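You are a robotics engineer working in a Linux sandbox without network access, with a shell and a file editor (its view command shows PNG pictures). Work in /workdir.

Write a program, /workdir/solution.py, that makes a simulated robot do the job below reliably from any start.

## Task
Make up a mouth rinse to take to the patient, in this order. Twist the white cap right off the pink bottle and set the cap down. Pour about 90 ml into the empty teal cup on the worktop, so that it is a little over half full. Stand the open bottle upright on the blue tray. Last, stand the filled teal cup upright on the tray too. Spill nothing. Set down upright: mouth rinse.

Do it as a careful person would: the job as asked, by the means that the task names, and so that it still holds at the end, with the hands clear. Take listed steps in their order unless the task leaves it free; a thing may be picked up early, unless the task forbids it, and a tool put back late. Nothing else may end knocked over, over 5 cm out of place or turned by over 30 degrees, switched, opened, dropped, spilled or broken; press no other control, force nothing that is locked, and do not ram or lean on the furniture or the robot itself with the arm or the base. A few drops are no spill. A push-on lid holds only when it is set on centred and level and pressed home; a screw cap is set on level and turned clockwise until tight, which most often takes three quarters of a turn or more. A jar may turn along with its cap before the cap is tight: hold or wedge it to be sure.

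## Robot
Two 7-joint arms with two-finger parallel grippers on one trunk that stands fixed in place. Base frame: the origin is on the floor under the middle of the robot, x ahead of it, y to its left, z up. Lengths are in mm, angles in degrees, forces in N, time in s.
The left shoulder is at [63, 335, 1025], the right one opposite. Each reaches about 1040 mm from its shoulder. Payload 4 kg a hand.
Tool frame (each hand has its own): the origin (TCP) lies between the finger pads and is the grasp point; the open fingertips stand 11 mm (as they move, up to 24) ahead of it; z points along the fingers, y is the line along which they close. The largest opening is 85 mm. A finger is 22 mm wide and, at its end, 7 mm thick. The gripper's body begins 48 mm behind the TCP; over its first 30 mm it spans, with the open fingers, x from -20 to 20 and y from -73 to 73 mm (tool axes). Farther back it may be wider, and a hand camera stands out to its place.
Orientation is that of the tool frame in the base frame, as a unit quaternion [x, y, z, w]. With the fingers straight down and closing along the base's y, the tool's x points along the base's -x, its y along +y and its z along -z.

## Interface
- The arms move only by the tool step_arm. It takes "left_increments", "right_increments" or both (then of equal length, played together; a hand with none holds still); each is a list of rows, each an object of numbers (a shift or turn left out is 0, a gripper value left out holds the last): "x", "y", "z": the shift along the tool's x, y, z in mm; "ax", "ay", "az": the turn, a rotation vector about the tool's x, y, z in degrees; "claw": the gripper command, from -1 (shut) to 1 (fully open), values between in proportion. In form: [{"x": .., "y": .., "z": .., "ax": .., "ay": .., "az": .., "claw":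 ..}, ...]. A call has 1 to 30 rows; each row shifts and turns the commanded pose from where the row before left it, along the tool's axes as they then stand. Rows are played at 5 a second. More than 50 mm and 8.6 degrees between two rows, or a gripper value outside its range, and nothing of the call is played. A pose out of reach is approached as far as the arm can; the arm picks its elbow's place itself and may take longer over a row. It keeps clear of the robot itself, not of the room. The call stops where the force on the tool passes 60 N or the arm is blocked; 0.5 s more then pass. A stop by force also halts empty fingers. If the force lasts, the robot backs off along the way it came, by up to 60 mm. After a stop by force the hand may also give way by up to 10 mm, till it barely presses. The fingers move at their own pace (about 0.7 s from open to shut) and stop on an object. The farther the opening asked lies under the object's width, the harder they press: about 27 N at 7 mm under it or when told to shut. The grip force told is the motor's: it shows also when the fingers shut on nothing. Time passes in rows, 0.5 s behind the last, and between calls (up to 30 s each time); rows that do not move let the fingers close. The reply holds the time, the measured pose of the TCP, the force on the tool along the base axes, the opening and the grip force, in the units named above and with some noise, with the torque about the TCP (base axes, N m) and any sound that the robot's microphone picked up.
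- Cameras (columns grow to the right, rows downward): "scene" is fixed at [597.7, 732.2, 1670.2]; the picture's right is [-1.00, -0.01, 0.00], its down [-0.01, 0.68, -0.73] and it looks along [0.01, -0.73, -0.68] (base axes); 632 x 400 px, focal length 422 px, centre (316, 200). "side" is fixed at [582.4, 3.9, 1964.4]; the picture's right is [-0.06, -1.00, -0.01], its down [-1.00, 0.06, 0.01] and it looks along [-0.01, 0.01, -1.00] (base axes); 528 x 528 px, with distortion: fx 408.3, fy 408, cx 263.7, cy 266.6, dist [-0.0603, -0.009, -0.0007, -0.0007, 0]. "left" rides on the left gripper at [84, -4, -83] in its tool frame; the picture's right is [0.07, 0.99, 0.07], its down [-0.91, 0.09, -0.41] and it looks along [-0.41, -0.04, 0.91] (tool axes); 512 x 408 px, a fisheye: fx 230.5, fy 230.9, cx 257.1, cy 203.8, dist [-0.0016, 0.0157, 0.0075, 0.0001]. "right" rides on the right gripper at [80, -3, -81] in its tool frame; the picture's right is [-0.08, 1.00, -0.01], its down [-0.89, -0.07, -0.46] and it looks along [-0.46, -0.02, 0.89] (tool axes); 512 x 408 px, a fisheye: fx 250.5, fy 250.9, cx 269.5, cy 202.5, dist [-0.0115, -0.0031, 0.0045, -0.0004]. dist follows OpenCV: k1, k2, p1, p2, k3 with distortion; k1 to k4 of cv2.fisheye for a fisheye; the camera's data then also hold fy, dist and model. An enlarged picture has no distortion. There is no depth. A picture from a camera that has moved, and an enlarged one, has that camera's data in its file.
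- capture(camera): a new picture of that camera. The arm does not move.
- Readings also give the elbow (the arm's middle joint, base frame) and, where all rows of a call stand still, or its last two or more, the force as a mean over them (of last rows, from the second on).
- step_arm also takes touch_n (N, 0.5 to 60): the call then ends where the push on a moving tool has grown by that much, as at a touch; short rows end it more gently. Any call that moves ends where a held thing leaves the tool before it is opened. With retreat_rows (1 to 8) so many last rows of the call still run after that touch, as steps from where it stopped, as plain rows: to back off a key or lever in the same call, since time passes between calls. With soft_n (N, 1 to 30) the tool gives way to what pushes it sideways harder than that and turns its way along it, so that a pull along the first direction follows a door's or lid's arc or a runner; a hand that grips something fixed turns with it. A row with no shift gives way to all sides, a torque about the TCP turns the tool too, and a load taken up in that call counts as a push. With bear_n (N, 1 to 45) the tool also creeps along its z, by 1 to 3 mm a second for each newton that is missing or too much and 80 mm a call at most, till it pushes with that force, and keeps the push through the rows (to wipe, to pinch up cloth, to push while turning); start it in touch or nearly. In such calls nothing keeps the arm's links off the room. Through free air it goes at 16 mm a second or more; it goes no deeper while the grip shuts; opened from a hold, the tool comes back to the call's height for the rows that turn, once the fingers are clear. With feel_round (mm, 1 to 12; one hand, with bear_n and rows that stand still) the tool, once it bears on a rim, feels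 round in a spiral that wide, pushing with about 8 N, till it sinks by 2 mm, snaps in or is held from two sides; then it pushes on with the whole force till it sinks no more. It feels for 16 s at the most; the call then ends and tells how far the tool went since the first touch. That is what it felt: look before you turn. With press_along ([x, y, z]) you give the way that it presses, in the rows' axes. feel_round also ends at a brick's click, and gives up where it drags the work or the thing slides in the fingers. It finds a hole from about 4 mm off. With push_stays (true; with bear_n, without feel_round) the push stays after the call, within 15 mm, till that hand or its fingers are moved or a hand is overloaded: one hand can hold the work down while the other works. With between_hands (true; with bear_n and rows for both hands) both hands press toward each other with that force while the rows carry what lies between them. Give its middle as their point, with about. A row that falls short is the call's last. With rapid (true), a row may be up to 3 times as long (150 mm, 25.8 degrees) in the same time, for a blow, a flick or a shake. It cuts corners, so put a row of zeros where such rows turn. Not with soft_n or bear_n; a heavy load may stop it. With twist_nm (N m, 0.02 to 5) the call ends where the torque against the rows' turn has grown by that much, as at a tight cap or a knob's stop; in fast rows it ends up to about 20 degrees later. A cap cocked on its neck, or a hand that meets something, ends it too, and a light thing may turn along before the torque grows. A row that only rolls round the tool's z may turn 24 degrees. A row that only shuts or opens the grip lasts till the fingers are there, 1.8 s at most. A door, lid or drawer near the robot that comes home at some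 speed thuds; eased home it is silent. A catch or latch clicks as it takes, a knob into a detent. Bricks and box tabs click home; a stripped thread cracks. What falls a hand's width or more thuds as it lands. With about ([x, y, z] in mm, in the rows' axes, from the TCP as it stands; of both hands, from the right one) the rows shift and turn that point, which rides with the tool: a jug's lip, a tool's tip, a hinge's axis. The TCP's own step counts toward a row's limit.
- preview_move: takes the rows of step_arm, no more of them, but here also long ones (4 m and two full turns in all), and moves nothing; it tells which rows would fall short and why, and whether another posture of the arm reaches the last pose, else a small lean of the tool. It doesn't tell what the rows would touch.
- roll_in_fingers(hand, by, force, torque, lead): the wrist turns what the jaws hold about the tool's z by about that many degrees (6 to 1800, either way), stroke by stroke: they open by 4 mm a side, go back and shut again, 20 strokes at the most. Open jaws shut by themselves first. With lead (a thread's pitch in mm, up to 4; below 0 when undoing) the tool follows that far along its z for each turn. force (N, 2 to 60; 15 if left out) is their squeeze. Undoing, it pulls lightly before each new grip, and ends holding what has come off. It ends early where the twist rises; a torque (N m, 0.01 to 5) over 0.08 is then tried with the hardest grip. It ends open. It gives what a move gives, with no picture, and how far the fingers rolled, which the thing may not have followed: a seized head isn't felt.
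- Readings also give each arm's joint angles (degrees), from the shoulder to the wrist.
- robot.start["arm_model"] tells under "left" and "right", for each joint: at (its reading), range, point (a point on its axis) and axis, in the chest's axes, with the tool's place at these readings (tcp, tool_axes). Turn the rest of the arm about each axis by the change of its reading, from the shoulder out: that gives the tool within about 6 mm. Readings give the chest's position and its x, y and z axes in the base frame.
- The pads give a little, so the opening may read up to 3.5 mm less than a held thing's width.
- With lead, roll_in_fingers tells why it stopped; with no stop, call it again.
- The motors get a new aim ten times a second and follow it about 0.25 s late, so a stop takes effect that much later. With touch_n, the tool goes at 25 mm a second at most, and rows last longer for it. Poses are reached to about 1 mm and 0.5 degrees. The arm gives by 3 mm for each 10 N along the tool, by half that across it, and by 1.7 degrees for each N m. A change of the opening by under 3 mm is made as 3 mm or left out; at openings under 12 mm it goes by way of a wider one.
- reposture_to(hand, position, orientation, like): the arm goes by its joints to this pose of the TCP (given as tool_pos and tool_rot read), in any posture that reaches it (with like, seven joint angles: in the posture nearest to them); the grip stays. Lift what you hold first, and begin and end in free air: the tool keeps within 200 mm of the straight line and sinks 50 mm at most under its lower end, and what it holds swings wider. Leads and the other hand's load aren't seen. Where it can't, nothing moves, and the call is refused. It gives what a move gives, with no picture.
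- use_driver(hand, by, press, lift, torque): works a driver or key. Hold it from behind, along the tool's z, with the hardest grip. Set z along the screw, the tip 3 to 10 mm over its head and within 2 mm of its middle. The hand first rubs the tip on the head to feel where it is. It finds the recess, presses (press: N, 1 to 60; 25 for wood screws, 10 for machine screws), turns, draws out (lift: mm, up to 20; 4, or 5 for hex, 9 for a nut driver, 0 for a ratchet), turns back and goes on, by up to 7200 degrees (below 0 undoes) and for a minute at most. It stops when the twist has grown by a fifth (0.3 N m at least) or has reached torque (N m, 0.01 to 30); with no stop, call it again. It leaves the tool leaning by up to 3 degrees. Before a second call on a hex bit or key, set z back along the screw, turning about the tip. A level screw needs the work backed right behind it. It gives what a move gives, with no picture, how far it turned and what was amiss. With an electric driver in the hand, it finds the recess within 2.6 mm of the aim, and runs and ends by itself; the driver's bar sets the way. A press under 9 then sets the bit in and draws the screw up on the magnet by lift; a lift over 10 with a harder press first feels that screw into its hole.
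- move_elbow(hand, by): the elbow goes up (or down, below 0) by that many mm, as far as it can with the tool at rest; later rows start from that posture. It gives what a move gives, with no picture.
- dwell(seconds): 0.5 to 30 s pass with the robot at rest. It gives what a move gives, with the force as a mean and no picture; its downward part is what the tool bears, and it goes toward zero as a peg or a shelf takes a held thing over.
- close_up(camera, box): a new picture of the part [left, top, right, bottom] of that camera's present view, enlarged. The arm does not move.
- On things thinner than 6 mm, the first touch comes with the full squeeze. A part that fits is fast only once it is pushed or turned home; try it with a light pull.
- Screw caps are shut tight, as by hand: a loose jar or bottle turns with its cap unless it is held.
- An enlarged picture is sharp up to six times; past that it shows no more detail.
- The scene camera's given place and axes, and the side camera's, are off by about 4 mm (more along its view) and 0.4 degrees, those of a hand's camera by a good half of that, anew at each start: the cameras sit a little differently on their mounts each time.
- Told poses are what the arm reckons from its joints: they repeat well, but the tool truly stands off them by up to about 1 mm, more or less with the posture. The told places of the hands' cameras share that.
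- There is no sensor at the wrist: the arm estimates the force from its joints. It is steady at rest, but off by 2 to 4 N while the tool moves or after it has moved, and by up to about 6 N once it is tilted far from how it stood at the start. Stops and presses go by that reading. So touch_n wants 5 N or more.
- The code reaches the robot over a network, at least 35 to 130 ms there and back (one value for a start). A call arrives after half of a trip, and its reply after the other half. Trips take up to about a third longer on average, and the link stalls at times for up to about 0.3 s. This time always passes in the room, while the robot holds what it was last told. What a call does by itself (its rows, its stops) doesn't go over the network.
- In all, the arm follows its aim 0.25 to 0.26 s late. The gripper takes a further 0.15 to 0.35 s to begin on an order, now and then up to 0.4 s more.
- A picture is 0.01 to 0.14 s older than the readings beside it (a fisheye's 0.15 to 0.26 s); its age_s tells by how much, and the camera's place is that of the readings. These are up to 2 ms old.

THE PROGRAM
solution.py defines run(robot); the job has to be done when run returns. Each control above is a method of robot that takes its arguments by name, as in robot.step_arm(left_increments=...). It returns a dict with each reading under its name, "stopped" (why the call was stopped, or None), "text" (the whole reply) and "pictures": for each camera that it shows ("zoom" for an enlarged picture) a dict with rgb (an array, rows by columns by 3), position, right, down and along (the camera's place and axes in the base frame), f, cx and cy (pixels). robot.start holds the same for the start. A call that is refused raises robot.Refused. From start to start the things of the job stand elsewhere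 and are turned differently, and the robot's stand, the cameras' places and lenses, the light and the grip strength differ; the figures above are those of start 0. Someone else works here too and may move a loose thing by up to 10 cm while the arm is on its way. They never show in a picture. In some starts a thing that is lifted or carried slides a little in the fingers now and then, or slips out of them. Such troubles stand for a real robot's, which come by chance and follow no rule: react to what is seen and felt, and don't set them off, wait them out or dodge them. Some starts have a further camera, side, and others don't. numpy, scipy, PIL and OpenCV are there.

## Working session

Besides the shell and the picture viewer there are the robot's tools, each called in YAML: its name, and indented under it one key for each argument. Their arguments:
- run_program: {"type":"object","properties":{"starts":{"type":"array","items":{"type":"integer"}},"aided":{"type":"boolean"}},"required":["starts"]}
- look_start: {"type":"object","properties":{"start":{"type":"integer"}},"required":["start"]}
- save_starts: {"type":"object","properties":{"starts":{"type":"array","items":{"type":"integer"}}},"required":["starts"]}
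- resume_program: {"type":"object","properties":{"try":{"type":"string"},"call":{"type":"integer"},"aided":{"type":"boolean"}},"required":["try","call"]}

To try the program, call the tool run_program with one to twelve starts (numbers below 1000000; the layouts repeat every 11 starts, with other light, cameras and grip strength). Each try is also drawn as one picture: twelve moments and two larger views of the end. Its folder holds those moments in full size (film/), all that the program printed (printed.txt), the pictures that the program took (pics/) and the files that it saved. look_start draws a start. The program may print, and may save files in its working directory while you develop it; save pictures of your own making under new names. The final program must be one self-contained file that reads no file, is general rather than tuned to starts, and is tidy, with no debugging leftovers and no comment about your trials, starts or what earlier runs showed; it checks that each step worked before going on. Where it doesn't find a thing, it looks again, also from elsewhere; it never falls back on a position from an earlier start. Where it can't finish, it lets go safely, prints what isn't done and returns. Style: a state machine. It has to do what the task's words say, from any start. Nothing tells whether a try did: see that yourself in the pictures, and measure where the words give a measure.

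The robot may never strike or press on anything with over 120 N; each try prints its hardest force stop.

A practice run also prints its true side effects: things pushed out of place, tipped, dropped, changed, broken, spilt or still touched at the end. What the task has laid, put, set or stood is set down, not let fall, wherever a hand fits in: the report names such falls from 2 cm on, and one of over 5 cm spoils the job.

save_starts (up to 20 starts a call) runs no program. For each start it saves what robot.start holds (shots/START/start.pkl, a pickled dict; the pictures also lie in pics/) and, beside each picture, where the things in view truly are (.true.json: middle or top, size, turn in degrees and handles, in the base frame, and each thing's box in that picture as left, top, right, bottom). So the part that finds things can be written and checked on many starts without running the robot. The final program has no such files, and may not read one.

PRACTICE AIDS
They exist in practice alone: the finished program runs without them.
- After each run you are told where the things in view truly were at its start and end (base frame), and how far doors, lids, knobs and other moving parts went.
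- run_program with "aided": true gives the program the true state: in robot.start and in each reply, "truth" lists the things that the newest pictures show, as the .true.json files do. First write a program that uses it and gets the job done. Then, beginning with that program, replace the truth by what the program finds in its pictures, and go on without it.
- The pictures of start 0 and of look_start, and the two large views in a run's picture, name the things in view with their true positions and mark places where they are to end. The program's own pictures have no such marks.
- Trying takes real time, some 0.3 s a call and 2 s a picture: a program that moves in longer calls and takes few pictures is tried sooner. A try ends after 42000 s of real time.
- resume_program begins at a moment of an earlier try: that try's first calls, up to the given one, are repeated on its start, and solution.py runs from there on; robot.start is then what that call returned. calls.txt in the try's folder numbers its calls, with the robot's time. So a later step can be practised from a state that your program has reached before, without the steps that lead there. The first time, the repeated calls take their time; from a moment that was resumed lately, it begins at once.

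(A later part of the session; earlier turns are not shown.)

```bash
cd /workdir && cat src/a_head.py src/b_vision.py
```

```text
"""Make up a mouth rinse: uncap the bottle, pour 90 ml, put bottle and cup on the tray.

Lengths are in mm, angles in degrees, volumes in ml, all in the robot's base frame.
"""
import itertools
import time
from collections import Counter, namedtuple
from contextlib import contextmanager
from enum import Enum
from functools import cache, cached_property

import cv2
import numpy as np
from scipy import ndimage
from scipy.optimize import least_squares
from scipy.spatial.distance import cdist
from scipy.spatial.transform import Rotation

UP = np.array([0.0, 0.0, 1.0])
HANDS = ("left", "right")
OTHER = {"left": "right", "right": "left"}
SIDE = {"left": 1.0, "right": -1.0}
FULLY_OPEN = 85.0
DOSE = 90.0

# Outlines (radius, height) at unit scale; the true scale is measured.
BOTTLE_OUTLINE = np.array([(29, 0), (33, 2), (34.5, 6), (34.5, 128), (33.8, 134), (31.5, 140),
                           (24.5, 151), (16.5, 163), (13.5, 168)])
NECK_OUTLINE = np.array([(15.5, 169), (15.5, 171), (12.7, 172), (12.7, 188)])
LABEL_SPAN = (9, 113)
BOTTLE_RADIUS, BOTTLE_HEIGHT, MOUTH_RADIUS = 35.0, 188.0, 12.7
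CAP_RADIUS, CAP_HEIGHT, CAP_TOP = 15.5, 16.0, 191.5
CUP_OUTLINE = np.array([(21, 0), (22.3, 1.5), (25.2, 24), (27.8, 44), (29, 54), (30.9, 64),
                        (32.9, 74), (33.7, 77.5), (34.8, 79), (34, 80.6)])
CUP_RADIUS, CUP_HEIGHT, CUP_WALL, CUP_FLOOR = 35.0, 80.6, 1.0, 2.0
CUP_SQUEEZE, CUP_STIFFNESS = 5.0, 1.15  # N, and N for each mm that the fingers close
TRAY_OUTLINE = np.array([(9, 0), (12, 3), (14, 15), (15, 16.5), (14, 18)])
TRAY_HALF, TRAY_CORNER, TRAY_HEIGHT, TRAY_FLOOR = np.array([140.0, 90.0]), 15.0, 18.0, 4.0
WORKTOP_DEPTH, CABINET_DEPTH, CABINET_HEIGHT = 512.0, 300.0, 590.0


class Trouble(Exception):
    """A step did not work out."""


# ---------------------------------------------------------------- geometry

Pose = namedtuple("Pose", "p R")


def unit(v):
    return v / np.linalg.norm(v, axis=-1, keepdims=True)


def turn(axis, degrees):
    return Rotation.from_rotvec(unit(np.asarray(axis, float)) * np.radians(degrees)).as_matrix()


def heading(azimuth):
    return np.array([np.cos(np.radians(azimuth)), np.sin(np.radians(azimuth)), 0.0])


def azimuth_of(v):
    return float(np.degrees(np.arctan2(v[1], v[0])))


def aim(azimuth, pitch):
    """Tool axes with the fingers along the azimuth, pitched down, and the camera on top."""
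    ahead, (c, s, _) = heading(azimuth), heading(pitch)
    x, z = s * ahead + c * UP, c * ahead - s * UP
    return np.stack([x, np.cross(z, x), z], axis=1)


def shifted(pose, by):
    return Pose(pose.p + by, pose.R)


def standing(foot, azimuth):
    """Upright poses; feet and azimuths may be stacks that broadcast."""
    shape = np.broadcast_shapes(np.shape(foot)[:-1], np.shape(azimuth))
    turns = Rotation.from_rotvec(np.radians(np.reshape(azimuth, (-1, 1))) * UP).as_matrix()
    return Pose(np.broadcast_to(foot, (*shape, 3)),
                np.broadcast_to(turns.reshape(*np.shape(azimuth), 3, 3), (*shape, 3, 3)))


def compose(outer, inner):
    return Pose(outer.p + outer.R @ inner.p, outer.R @ inner.R)


def inverse(pose):
    return Pose(-pose.p @ pose.R, pose.R.T)


def near(pose, other, distance, angle):
    return (np.linalg.norm(pose.p - other.p) < distance
            and Rotation.from_matrix(pose.R.T @ other.R).magnitude() < np.radians(angle))


def placed(spheres, pose):
    """Spheres (x, y, z, radius) taken from a pose's frame to the base frame; the pose may be a stack."""
    centres = pose.p[..., None, :] + spheres[:, :3] @ np.swapaxes(pose.R, -1, -2)
    return np.concatenate([centres, np.broadcast_to(spheres[:, 3:], (*centres.shape[:-1], 1))], axis=-1)


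def spacing(spheres, others):
    """The least gap between two sets of spheres; the first may be a stack of sets."""
    gaps = cdist(spheres.reshape(-1, 4)[:, :3], others[:, :3]) - others[:, 3]
    return (gaps.min(axis=1).reshape(spheres.shape[:-1]) - spheres[..., 3]).min(axis=-1)


def solid_gap(beside, above):
    """The distance from a solid, given how far beside it and how far above it a point is."""
    return np.hypot(np.maximum(beside, 0), np.maximum(above, 0)) + np.minimum(np.maximum(beside, above), 0)


def interpolate(start, poses, step, angle):
    """Poses from start through the given ones, at most step and angle apart."""
    out = []
    for end in poses:
        spin = Rotation.from_matrix(end.R @ start.R.T).as_rotvec()
        count = max(np.linalg.norm(end.p - start.p) / step, np.degrees(np.linalg.norm(spin)) / angle)
        parts = np.linspace(0, 1, max(1, int(np.ceil(count))) + 1)[1:]
        turns = Rotation.from_rotvec(parts[:, None] * spin).as_matrix()
        out += [Pose(start.p + t * (end.p - start.p), Q @ start.R) for t, Q in zip(parts, turns)]
        start = end
    return out


def plane_grid(xs, ys, z=0.0):
    x, y = np.meshgrid(xs, ys, indexing="ij")
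    return np.stack([x, y, np.full(x.shape, z)], axis=-1).astype(float)


def flat_distance(a, b):
    return np.linalg.norm((np.asarray(a) - np.asarray(b))[..., :2], axis=-1)


# ---------------------------------------------------------------- pictures

class View:
    """A picture with the camera that took it."""

    COLOURS = {"pink": (340, 24, 0.2, 0.42), "teal": (185, 20, 0.27, 0.0), "blue": (224, 17, 0.33, 0.1)}

    def __init__(self, camera, picture, mount, time=0.0):
        self.camera, self.mount, self.rgb = camera, mount, np.asarray(picture["rgb"])
        self.time = time - picture.get("age_s", 0.0)
        self.told_position = np.asarray(picture["position"], float)
        self.told_axes = np.array([picture["right"], picture["down"], picture["along"]], float)
        self.focal = np.array([picture["f"], picture.get("fy", picture["f"])])
        self.centre = np.array([picture["cx"], picture["cy"]]) - 0.5
        self.model, self.dist = picture.get("model"), picture.get("dist")
        self.size = np.array(self.rgb.shape[1::-1])
        self.masks = {}
        self.correct(np.zeros(6))

    def correct(self, bias):
        """Apply the camera's mounting error: a shift and a small turn in the mount's axes."""
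        self.spin = Rotation.from_rotvec(self.mount @ bias[3:]).as_matrix()
        self.position = self.told_position + self.mount @ bias[:3]
        self.axes = self.told_axes @ self.spin.T

    def project(self, points):
        local = (points - self.position) @ self.axes.T
        xy, z, k = local[..., :2], local[..., 2:], self.dist
        if self.model == "fisheye":
            r = np.linalg.norm(xy, axis=-1, keepdims=True) + 1e-9
            t = np.arctan2(r, z)
            xy = xy / r * t * np.polyval([k[3], k[2], k[1], k[0], 1], t * t)
        else:
            xy = xy / np.maximum(z, 1e-3)
            if k is not None:
                r2 = np.minimum((xy * xy).sum(axis=-1, keepdims=True), 1.5)
                xy = xy * np.polyval([k[4], k[1], k[0], 1], r2)
        return self.centre + self.focal * xy

    def sample(self, image, points, outside=0.0):
        """The image's values where the points show."""
        pixels = self.project(points)
        return ndimage.map_coordinates(image, [pixels[..., 1], pixels[..., 0]], order=1, cval=outside)

    def shows(self, point):
        return self.sample(self.lit, np.asarray(point)[None])[0] > 0.5

    @cached_property
    def lit(self):
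        """1 inside the lens's image circle."""
        if self.model != "fisheye":
            return np.ones(self.rgb.shape[:2], np.float32)
        rows, cols = np.indices(self.rgb.shape[:2])
        radius = np.hypot(cols - self.centre[0], rows - self.centre[1])
        return (radius < np.percentile(radius[self.rgb.max(axis=2) > 50], 99.8) - 5).astype(np.float32)

    @cached_property
    def balanced(self):
        """The picture with its grey background scaled to (1, 1, 1)."""
        rgb = cv2.GaussianBlur(self.rgb.astype(np.float32), (0, 0), 0.9)
        few = rgb[::4, ::4].reshape(-1, 3)
        top = few.max(axis=1)
        grey = few[(few.mean(axis=1) > 55) & (top - few.min(axis=1) < 0.27 * top)]
        if len(grey) < 50:
            return rgb / 128
        cast = np.median(grey / grey.mean(axis=1, keepdims=True), axis=0)
        return (rgb / (cast * np.median(grey))).astype(np.float32)

    @cached_property
    def hsv(self):
        return cv2.cvtColor(self.balanced, cv2.COLOR_RGB2HSV)

    @cached_property
    def black(self):
        """Dark colourless parts, such as the grippers."""
        return ((self.hsv[..., 2] < 0.36) & (self.hsv[..., 1] < 0.3)).astype(np.float32)

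    def mask(self, colour):
        if colour not in self.masks:
            hue, spread, saturation, value = self.COLOURS[colour]
            h, s, v = np.moveaxis(self.hsv, 2, 0)
            mask = (np.abs((h - hue + 180) % 360 - 180) < spread) & (s > saturation) & (v > value)
            mask = cv2.morphologyEx((mask * self.lit).astype(np.uint8), cv2.MORPH_OPEN, np.ones((3, 3)))
            mask = ndimage.binary_fill_holes(mask)
            self.masks[colour] = cv2.GaussianBlur(mask.astype(np.float32), (0, 0), 0.8)
        return self.masks[colour]


def lathe(outline, skip=(0, 0), straight=(0.0, 0.0), closed=True):
    """Points and normals of an outline swept round an axis or round a rectangle."""
    edges = np.diff(outline, axis=0).astype(float)
    slopes = np.degrees(np.arctan2(-edges[:, 0], edges[:, 1]))
    section = []
    for corner, edge, slope in zip(outline, edges, slopes):
        section += [(*(corner + t * edge), slope) for t in np.arange(0, 1, 3 / np.linalg.norm(edge))]
    for corner, low, high in zip(outline, [-90, *slopes], [*slopes, 90 if closed else slopes[-1]]):
        section += [(*corner, slope) for slope in np.arange(low, high, 6)]
    r, z, slope = np.array([s for s in section if not skip[0] < s[1] < skip[1]]).T[..., None]
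    straight = np.array([*straight, 0.0])
    ring = [(heading(a), np.sign(heading(a)) * straight) for a in np.arange(2.5, 360, 5)]
    if straight.any():
        ring += [(heading(a), (heading(a) + t * heading(a + 90)) * straight)
                 for a in (0, 90, 180, 270) for t in np.linspace(-1, 1, 30)]
    c, s = np.cos(np.radians(slope)), np.sin(np.radians(slope))
    return (np.concatenate([offset + r * out + z * UP for out, offset in ring]),
            np.concatenate([c * out + s * UP for out, _ in ring]))


Fit = namedtuple("Fit", "foot R share count")


class Thing:
    """A coloured thing of known shape, found in pictures by its outline."""

    def __init__(self, name, colour, surface, radius, height, middle):
        self.name, self.colour = name, colour
        self.points, self.normals = surface
        self.unit_radius, self.unit_height, self.unit_middle = radius, height, middle
        self.foot, self.R, self.scale = None, np.eye(3), 1.0
        self.stay = 0  # counts the places at which it has stood

    radius = property(lambda self: self.unit_radius * self.scale)
    height = property(lambda self: self.unit_height * self.scale)
    middle = property(lambda self: self.unit_middle * self.scale)

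    def outline(self, view, foot, R, pitch):
        """Offsets from the foot and normals along the silhouette."""
        points, normals = self.scale * self.points @ R.T, self.normals @ R.T
        rays = unit(foot + points - view.position)
        facing = np.abs((rays * normals).sum(axis=1))
        near = np.flatnonzero(facing < 0.06)
        near = near[np.argsort(facing[near])]
        cells = np.round(rays[near] * np.linalg.norm(foot + R[:, 2] * self.middle - view.position) / pitch)
        keep = near[np.unique(cells, axis=0, return_index=True)[1]]
        return points[keep], normals[keep]

    def search(self, view, foot, span):
        """The place near foot, on the same level, where the silhouette matches best."""
        points, normals = self.outline(view, foot, self.R, 9)
        steps = np.arange(-span, span + 1, 6)
        places = foot + plane_grid(steps, steps).reshape(-1, 1, 3)
        mask = view.mask(self.colour)
        score = view.sample(mask, places + points - 5 * normals) - view.sample(mask, places + points + 5 * normals)
        return places[np.argmax(score.mean(axis=1)), 0]

    def fit(self, view, foot, R, axes=()):
        """Shift the shape, and turn it about the given axes, till it lies on the colour's edge."""
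        mask, share, count = view.mask(self.colour), 0.0, 0
        axes = np.reshape(axes, (-1, 3))
        for reach in (14, 10, 6, 4, 3):
            points, normals = self.outline(view, foot, R, 3)
            along = np.linspace(-reach, reach, 29)
            probes = (foot + points)[:, None] + along[:, None] * normals[:, None]
            level = view.sample(mask, probes) - 0.5
            leaves = (level[:, :-1] > 0) & (level[:, 1:] <= 0)
            at = np.argmin(np.where(leaves, np.abs(along[:-1] + along[1:]), np.inf), axis=1)
            rows = np.arange(len(at))
            inner, outer = level[rows, at], level[rows, at + 1]
            gap = along[at] + (along[1] - along[0]) * inner / np.maximum(inner - outer, 1e-6)
            gap = np.where(leaves[rows, at], gap, 0.0)
            beyond = foot + points + (gap + 2.5)[:, None] * normals
            in_sight = (view.sample(view.black, beyond) < 0.5) & (view.sample(view.lit, beyond) > 0.5)
            good = leaves[rows, at] & in_sight
            if good.sum() < 12:
                return Fit(foot, R, 0.0, 0)
            pivot = R[:, 2] * self.middle
            slope = np.hstack([normals, np.cross(points - pivot, normals) @ axes.T / 100])[good]
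            gap, change = gap[good], np.zeros(slope.shape[1])
            for _ in range(6):
                weighted = slope.T / (1 + ((gap - slope @ change) / (0.2 * reach)) ** 2)
                change = np.linalg.solve(weighted @ slope + 1e-4 * reach ** 2 * np.eye(len(change)), weighted @ gap)
            spin = Rotation.from_rotvec(change[3:] @ axes / 100).as_matrix()
            foot, R = foot + change[:3] + pivot - spin @ pivot, spin @ R
            count = int((np.abs(gap - slope @ change) < 2).sum())
            share = count / max(in_sight.sum(), 0.6 * len(points))
        return Fit(foot, R, share, count)

    def find(self, view, foot, span):
        return self.fit(view, self.search(view, foot, span), self.R)


class Tray(Thing):
    def __init__(self):
        surface = lathe(TRAY_OUTLINE, straight=TRAY_HALF - TRAY_CORNER)
        super().__init__("tray", "blue", surface, np.linalg.norm(TRAY_HALF), TRAY_HEIGHT, 12)

    def find(self, view, foot, span):
        steps = np.arange(-span - self.radius, span + self.radius, 3)
        grid = foot + plane_grid(steps, steps)
        labels, count = ndimage.label(view.sample(view.mask(self.colour), grid + self.middle * UP) > 0.5)
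        if not count:
            return Fit(foot, self.R, 0.0, 0)
        blob = grid[labels == 1 + np.argmax(np.bincount(labels.ravel())[1:])]
        centre, (a, b), angle = cv2.minAreaRect(blob[:, :2].astype(np.float32))
        guesses = [(np.array([*centre, foot[2]]), turn(UP, angle + (90 if a < b else 0))), (foot, self.R)]
        return max((self.fit(view, *guess, axes=UP) for guess in guesses), key=lambda fit: fit.share)

    def outside(self, points):
        """How far points lie outside the rim, seen from above; negative within."""
        over = np.abs((points - self.foot) @ self.R)[..., :2] - (TRAY_HALF - TRAY_CORNER) * self.scale
        return (np.linalg.norm(np.maximum(over, 0), axis=-1) + np.minimum(over.max(axis=-1), 0)
                - TRAY_CORNER * self.scale)


CELL = 5
MAP = plane_grid(np.arange(150, 1350, CELL), np.arange(-1100, 1100, CELL))


def agreed_place(views, colour, z, size):
    """Where on a level most cameras see the colour, and how well they agree there."""
    grid = MAP[::2, ::2] + z * UP
    seen = np.array([view.sample(view.mask(colour), grid) for view in views])
    open_ = np.array([view.sample(view.lit * (1 - view.black), grid) for view in views])
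    votes, vetoes = seen.sum(axis=0), (open_ * (1 - seen)).sum(axis=0)
    agreement = ndimage.uniform_filter(np.maximum(votes - 1, 0) / (1 + vetoes), size // (2 * CELL))
    return grid[np.unravel_index(np.argmax(agreement), agreement.shape)], agreement.max()


Sighting = namedtuple("Sighting", "thing stay raised camera mount origin ray blur")


class Scene:
    """What is known of the worktop and of the things on it."""

    def __init__(self):
        self.bottle = Thing("bottle", "pink", lathe(BOTTLE_OUTLINE, LABEL_SPAN, closed=False),
                            BOTTLE_RADIUS, CAP_TOP, 125)
        self.cup = Thing("cup", "teal", lathe(CUP_OUTLINE), CUP_RADIUS, CUP_HEIGHT, 55)
        self.tray = Tray()
        self.things = (self.tray, self.bottle, self.cup)
        self.top = None  # the worktop's height
        self.inward = self.front = self.wall = None  # its edges, as distances along inward
        self.clutter = []  # (height, distance map) of whatever else stands on it
        self.cap = None  # where the cap was set down
        self.sightings, self.bias = [], {}

    def level(self, place):
        """The height of what a thing stands on there."""
        return self.top + (TRAY_FLOOR * self.tray.scale if self.tray.outside(place) < -15 else 0.0)

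    def rough(self, views):
        """First places from whole pictures; False if a thing does not show."""
        found = {top: [agreed_place(views, thing.colour, top + thing.middle, size)
                       for thing, size in zip(self.things, (200, 90, 80))] for top in np.arange(740.0, 1000, 10)}
        top = max(found, key=lambda z: sum(agreement for _, agreement in found[z]))
        if min(agreement for _, agreement in found[top]) < 0.15:
            return False
        self.top = top
        for thing, (place, _) in zip(self.things, found[top]):
            thing.foot = place - thing.middle * UP
        return True

    def note(self, thing, view, fit):
        """Keep a sighting as the vector from the camera as told to the middle of a unit-scale thing."""
        ray = view.spin.T @ (fit.foot + thing.middle * UP - view.position) / thing.scale
        raised = 0.0 if thing is self.tray else self.level(fit.foot) - self.top
        self.sightings.append(Sighting(thing, thing.stay, raised, view.camera, view.mount,
                                       view.told_position, ray, 0.8 / fit.share ** 2))

    def adjust(self):
        """Solve all sightings together for places, sizes, worktop height and camera errors."""
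        cameras = sorted({s.camera for s in self.sightings})
        stays = {(s.thing, s.stay): s.origin + s.ray * s.thing.scale for s in self.sightings}
        keys = list(stays)
        camera = [cameras.index(s.camera) for s in self.sightings]
        stay = [keys.index((s.thing, s.stay)) for s in self.sightings]
        kind = [self.things.index(s.thing) for s in self.sightings]
        raised, mount, origin, ray, blur = (np.array([getattr(s, name) for s in self.sightings])
                                            for name in ("raised", "mount", "origin", "ray", "blur"))
        middle = np.array([s.thing.unit_middle for s in self.sightings])
        spread = np.array([np.repeat((2.0, 0.004) if c in HANDS else (4.0, 0.006), 3) for c in cameras])
        far = np.linalg.norm(ray, axis=1)

        def unpack(x):
            errors, places = np.split(x[4:], [spread.size])
            return x[0], 1 + x[1:4] / 100, errors.reshape(-1, 6), places.reshape(-1, 2)

        def misfit(x):
            top, scales, errors, places = unpack(x)
            shift, spin = (np.einsum("nij,nj->ni", mount, part[camera]) for part in np.hsplit(errors * spread, 2))
            miss = (origin + shift + (ray + np.cross(spin, ray)) * scales[kind, None]
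                    - np.column_stack([places[stay], top + raised + middle * scales[kind]]))
            depth = (miss * unit(ray)).sum(axis=1)
            across = (miss - depth[:, None] * unit(ray)) / (blur * (0.7 + far / 2000))[:, None]
            return np.concatenate([across.ravel(), depth / (blur * 0.03 * far), errors.ravel(),
                                   (scales - scales.mean()) / 0.015, [(scales.mean() - 1) / 0.06]])

        guess = np.concatenate([[self.top], np.zeros(3 + spread.size), *(p[:2] for p in stays.values())])
        self.top, scales, errors, places = unpack(least_squares(misfit, guess, loss="soft_l1", f_scale=2).x)
        self.bias = dict(zip(cameras, errors * spread))
        for thing, scale in zip(self.things, scales):
            thing.scale = scale
            if (thing, thing.stay) in stays:
                thing.foot = np.array([*places[keys.index((thing, thing.stay))], self.top])
                if thing is not self.tray:
                    thing.foot[2] = self.level(thing.foot)

    def find_edges(self, views):
        """The dark strip at the foot of the wall, and the front edge parallel to it."""
        ground = MAP + self.top * UP
        middle = np.mean([thing.foot for thing in self.things], axis=0)
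        near = flat_distance(ground, middle) < 620
        slopes, seen = [], []
        for view in views:
            shade = np.log(view.sample(view.balanced.mean(axis=2), ground) + 0.1)
            plain = view.lit * (1 - view.black) * (view.hsv[..., 1] < 0.25)
            seen.append(ndimage.binary_erosion(view.sample(plain, ground) > 0.5, iterations=2)[near])
            slopes.append(np.stack(np.gradient(ndimage.gaussian_filter(shade, 0.7)), axis=-1)[near])
        slopes, seen = np.array(slopes), np.array(seen)

        def profile(angle, value):
            bins = np.clip(np.round(ground[near] @ heading(angle) / CELL), 0, 399).astype(int)
            total = np.bincount(bins, (value(slopes @ heading(angle)[:2]) * seen).sum(axis=0), 400)
            return ndimage.gaussian_filter1d(total / (np.bincount(bins, seen.sum(axis=0), 400) + 150), 0.7)

        distance, lines = np.arange(400) * CELL, []
        for angle in np.arange(-65, 65, 0.5):
            depths = [thing.foot @ heading(angle) for thing in self.things]
            score = profile(angle, lambda slope: np.clip(-slope, -0.08, 0.08))
            score *= (distance > max(depths) + 30) & (distance < min(depths) + 1.1 * WORKTOP_DEPTH)
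            lines.append((score.max(), angle, distance[np.argmax(score)]))
        _, angle, self.wall = max(lines)
        self.inward = heading(angle)
        expected = self.wall - WORKTOP_DEPTH * self.tray.scale
        score = profile(angle, lambda slope: np.minimum(np.abs(slope), 0.06))
        self.front = distance[np.argmax(score * np.exp(-((distance - expected) / 50) ** 2))]

    def inside_edges(self, points):
        depth = points @ self.inward
        return np.minimum(depth - self.front, self.wall - depth)

    def bare_map(self, view):
        """Per map cell: 1 where this view shows bare worktop, -1 where something else, 0 if it can't tell."""
        ground = MAP + self.top * UP
        shade = np.log(view.sample(view.balanced.mean(axis=2), ground) + 0.1).astype(np.float32)
        slope = np.hypot(*np.gradient(ndimage.gaussian_filter(cv2.medianBlur(shade, 5), 0.6)))
        known = np.zeros(shade.shape, np.uint8)
        for thing in self.things:
            shadow = self.cast(view, thing.foot + thing.scale * thing.points[::5] @ thing.R.T * (1, 1, 1.15))
            cv2.fillConvexPoly(known, cv2.convexHull(np.clip(shadow[:, ::-1], -2000, 2000).astype(np.int32)), 1)
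        usable = ((view.sample(view.lit, ground) > 0.99) & (self.inside_edges(ground) > 25)
                  & ~ndimage.binary_dilation(known, iterations=3))
        smooth = usable & (slope < 0.022)
        disc = cv2.getStructuringElement(cv2.MORPH_ELLIPSE, (7, 7))
        labels, _ = ndimage.label(cv2.erode(smooth.astype(np.uint8), disc))
        beside = labels[ndimage.binary_dilation(known, iterations=12)]
        bare = cv2.dilate(np.isin(labels, beside[beside > 0]).astype(np.uint8), disc) > 0
        bare = ndimage.binary_dilation(bare, iterations=2, mask=smooth)
        bare |= (view.sample(view.mask("blue"), ground) > 0.5) & (self.tray.outside(ground) < 20)
        return np.where(bare, 1.0, -1.0 * ndimage.binary_erosion(usable, iterations=2))

    def cast(self, view, points):
        """The map cells that lie behind points as the view sees them."""
        rays = points - view.position
        ground = view.position + rays * (self.top - view.position[2]) / np.minimum(rays[..., 2:], -1)
        return (ground - MAP[0, 0])[..., :2] / CELL

    def find_clutter(self, views):
        """Whatever else stands on the worktop: the space through which no camera sees it bare."""
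        maps = [self.bare_map(view) for view in views]

        def objections(height):
            """How many views are blocked at that height; -1 where one of them sees through."""
            cells = [np.moveaxis(self.cast(view, MAP + (self.top + height) * UP), -1, 0) for view in views]
            votes = np.array([ndimage.map_coordinates(m, c, order=0) for m, c in zip(maps, cells)])
            return np.where(votes.max(axis=0) > 0, -1, -votes.sum(axis=0))

        free = (self.tray.outside(MAP) < 10) | (self.inside_edges(MAP) < 25)
        for thing in (self.bottle, self.cup):
            free |= flat_distance(MAP, thing.foot) < thing.radius + 20
        base, lower, upper, above = map(objections, (5, 35, 72, 130))
        base = ndimage.binary_dilation(ndimage.binary_opening(base > 0, np.ones((4, 4))), iterations=3)
        low = ndimage.binary_opening((base & (np.maximum(lower, upper) > 0) | (upper > 1)) & ~free, np.ones((4, 4)))
        tall = ndimage.binary_opening(low & (above > 0), np.ones((7, 7)))
        tall = ndimage.binary_propagation(tall, mask=low & (above >= 0))
        self.clutter = [(height, ndimage.distance_transform_edt(~cells) * CELL - 8)
                        for height, cells in ((105, low), (260, tall)) if cells.any()]

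    def ground(self, spheres):
        """The height of the flat things under each sphere."""
        points, reach = spheres[..., :3], spheres[..., 3] + 10
        raised = self.tray.outside(points) < reach
        if self.cap is not None:
            raised |= flat_distance(points, self.cap) < reach + CAP_RADIUS
        return self.top + raised * self.tray.height

    def clearance(self, spheres, ignore=()):
        """The least gap between a set of spheres and the room; height over flat things counts fivefold."""
        points, radii = spheres[..., :3], spheres[..., 3]
        depth, height = points @ self.inward, points[..., 2] - self.top
        gaps = [self.wall - depth, solid_gap(self.wall - CABINET_DEPTH - depth, CABINET_HEIGHT - height)]
        gaps += [solid_gap(flat_distance(points, thing.foot) - thing.radius, height - thing.height) - 6
                 for thing in (self.bottle, self.cup) if thing not in ignore]
        cell = np.clip((points - MAP[0, 0])[..., :2] / CELL + 0.5, 0, np.array(MAP.shape[:2]) - 1).astype(int)
        gaps += [solid_gap(beside[cell[..., 0], cell[..., 1]], height - top) for top, beside in self.clutter]
        over = points[..., 2] - radii - self.ground(spheres)
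        return np.minimum(np.min(gaps, axis=0) - radii, 5 * (over - 2)).min(axis=-1)


class Gauge:
    """Reads the cup's contents from where the grey liquid meets the teal far wall."""

    def __init__(self, cup, view, foot):
        heights = np.arange(CUP_FLOOR, CUP_HEIGHT - 4, 0.5)
        radii = np.interp(heights, CUP_OUTLINE[:, 1], CUP_OUTLINE[:, 0]) - CUP_WALL
        volumes = np.cumsum(np.pi * radii ** 2 * 0.5) * cup.scale ** 3 / 1000
        away = np.array([heading(azimuth_of(foot - view.position) + a) for a in np.arange(-56, 57, 2)])
        wall = foot + cup.scale * (radii[:, None, None] * away + heights[:, None, None] * UP)
        rays = wall - view.position
        at_rim = view.position + rays * (foot[2] + cup.height - view.position[2]) / rays[..., 2:]
        shown = flat_distance(at_rim, foot) < cup.radius - 5
        rows = shown.sum(axis=1) > 16
        self.wall, self.shown, self.volumes = wall[rows], shown[rows], volumes[rows]

    def read(self, view):
        """The volume in the cup; 0 while the liquid is too low to show."""
        red, green, blue = (view.sample(plane, self.wall) for plane in np.moveaxis(view.balanced, 2, 0))
        grey = red / ((green + blue) / 2 + 0.05)
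        hidden = ~self.shown | (grey > 1.15)
        picks = np.arange(len(grey)), (~hidden).sum(axis=1) // 3
        grey, red = (np.sort(np.where(hidden, 1.0, values), axis=1)[picks] for values in (grey, red))
        wet = np.cumsum(np.clip(10 * (grey - 0.5), -1, 1))
        if wet.max() < 1.5:
            return 0.0
        edge = -ndimage.gaussian_filter1d(grey + 0.5 * np.log(red + 0.08), 2.5, order=1, mode="nearest")
        return float(self.volumes[np.argmax(edge[:np.argmax(wet) + 4])])
```

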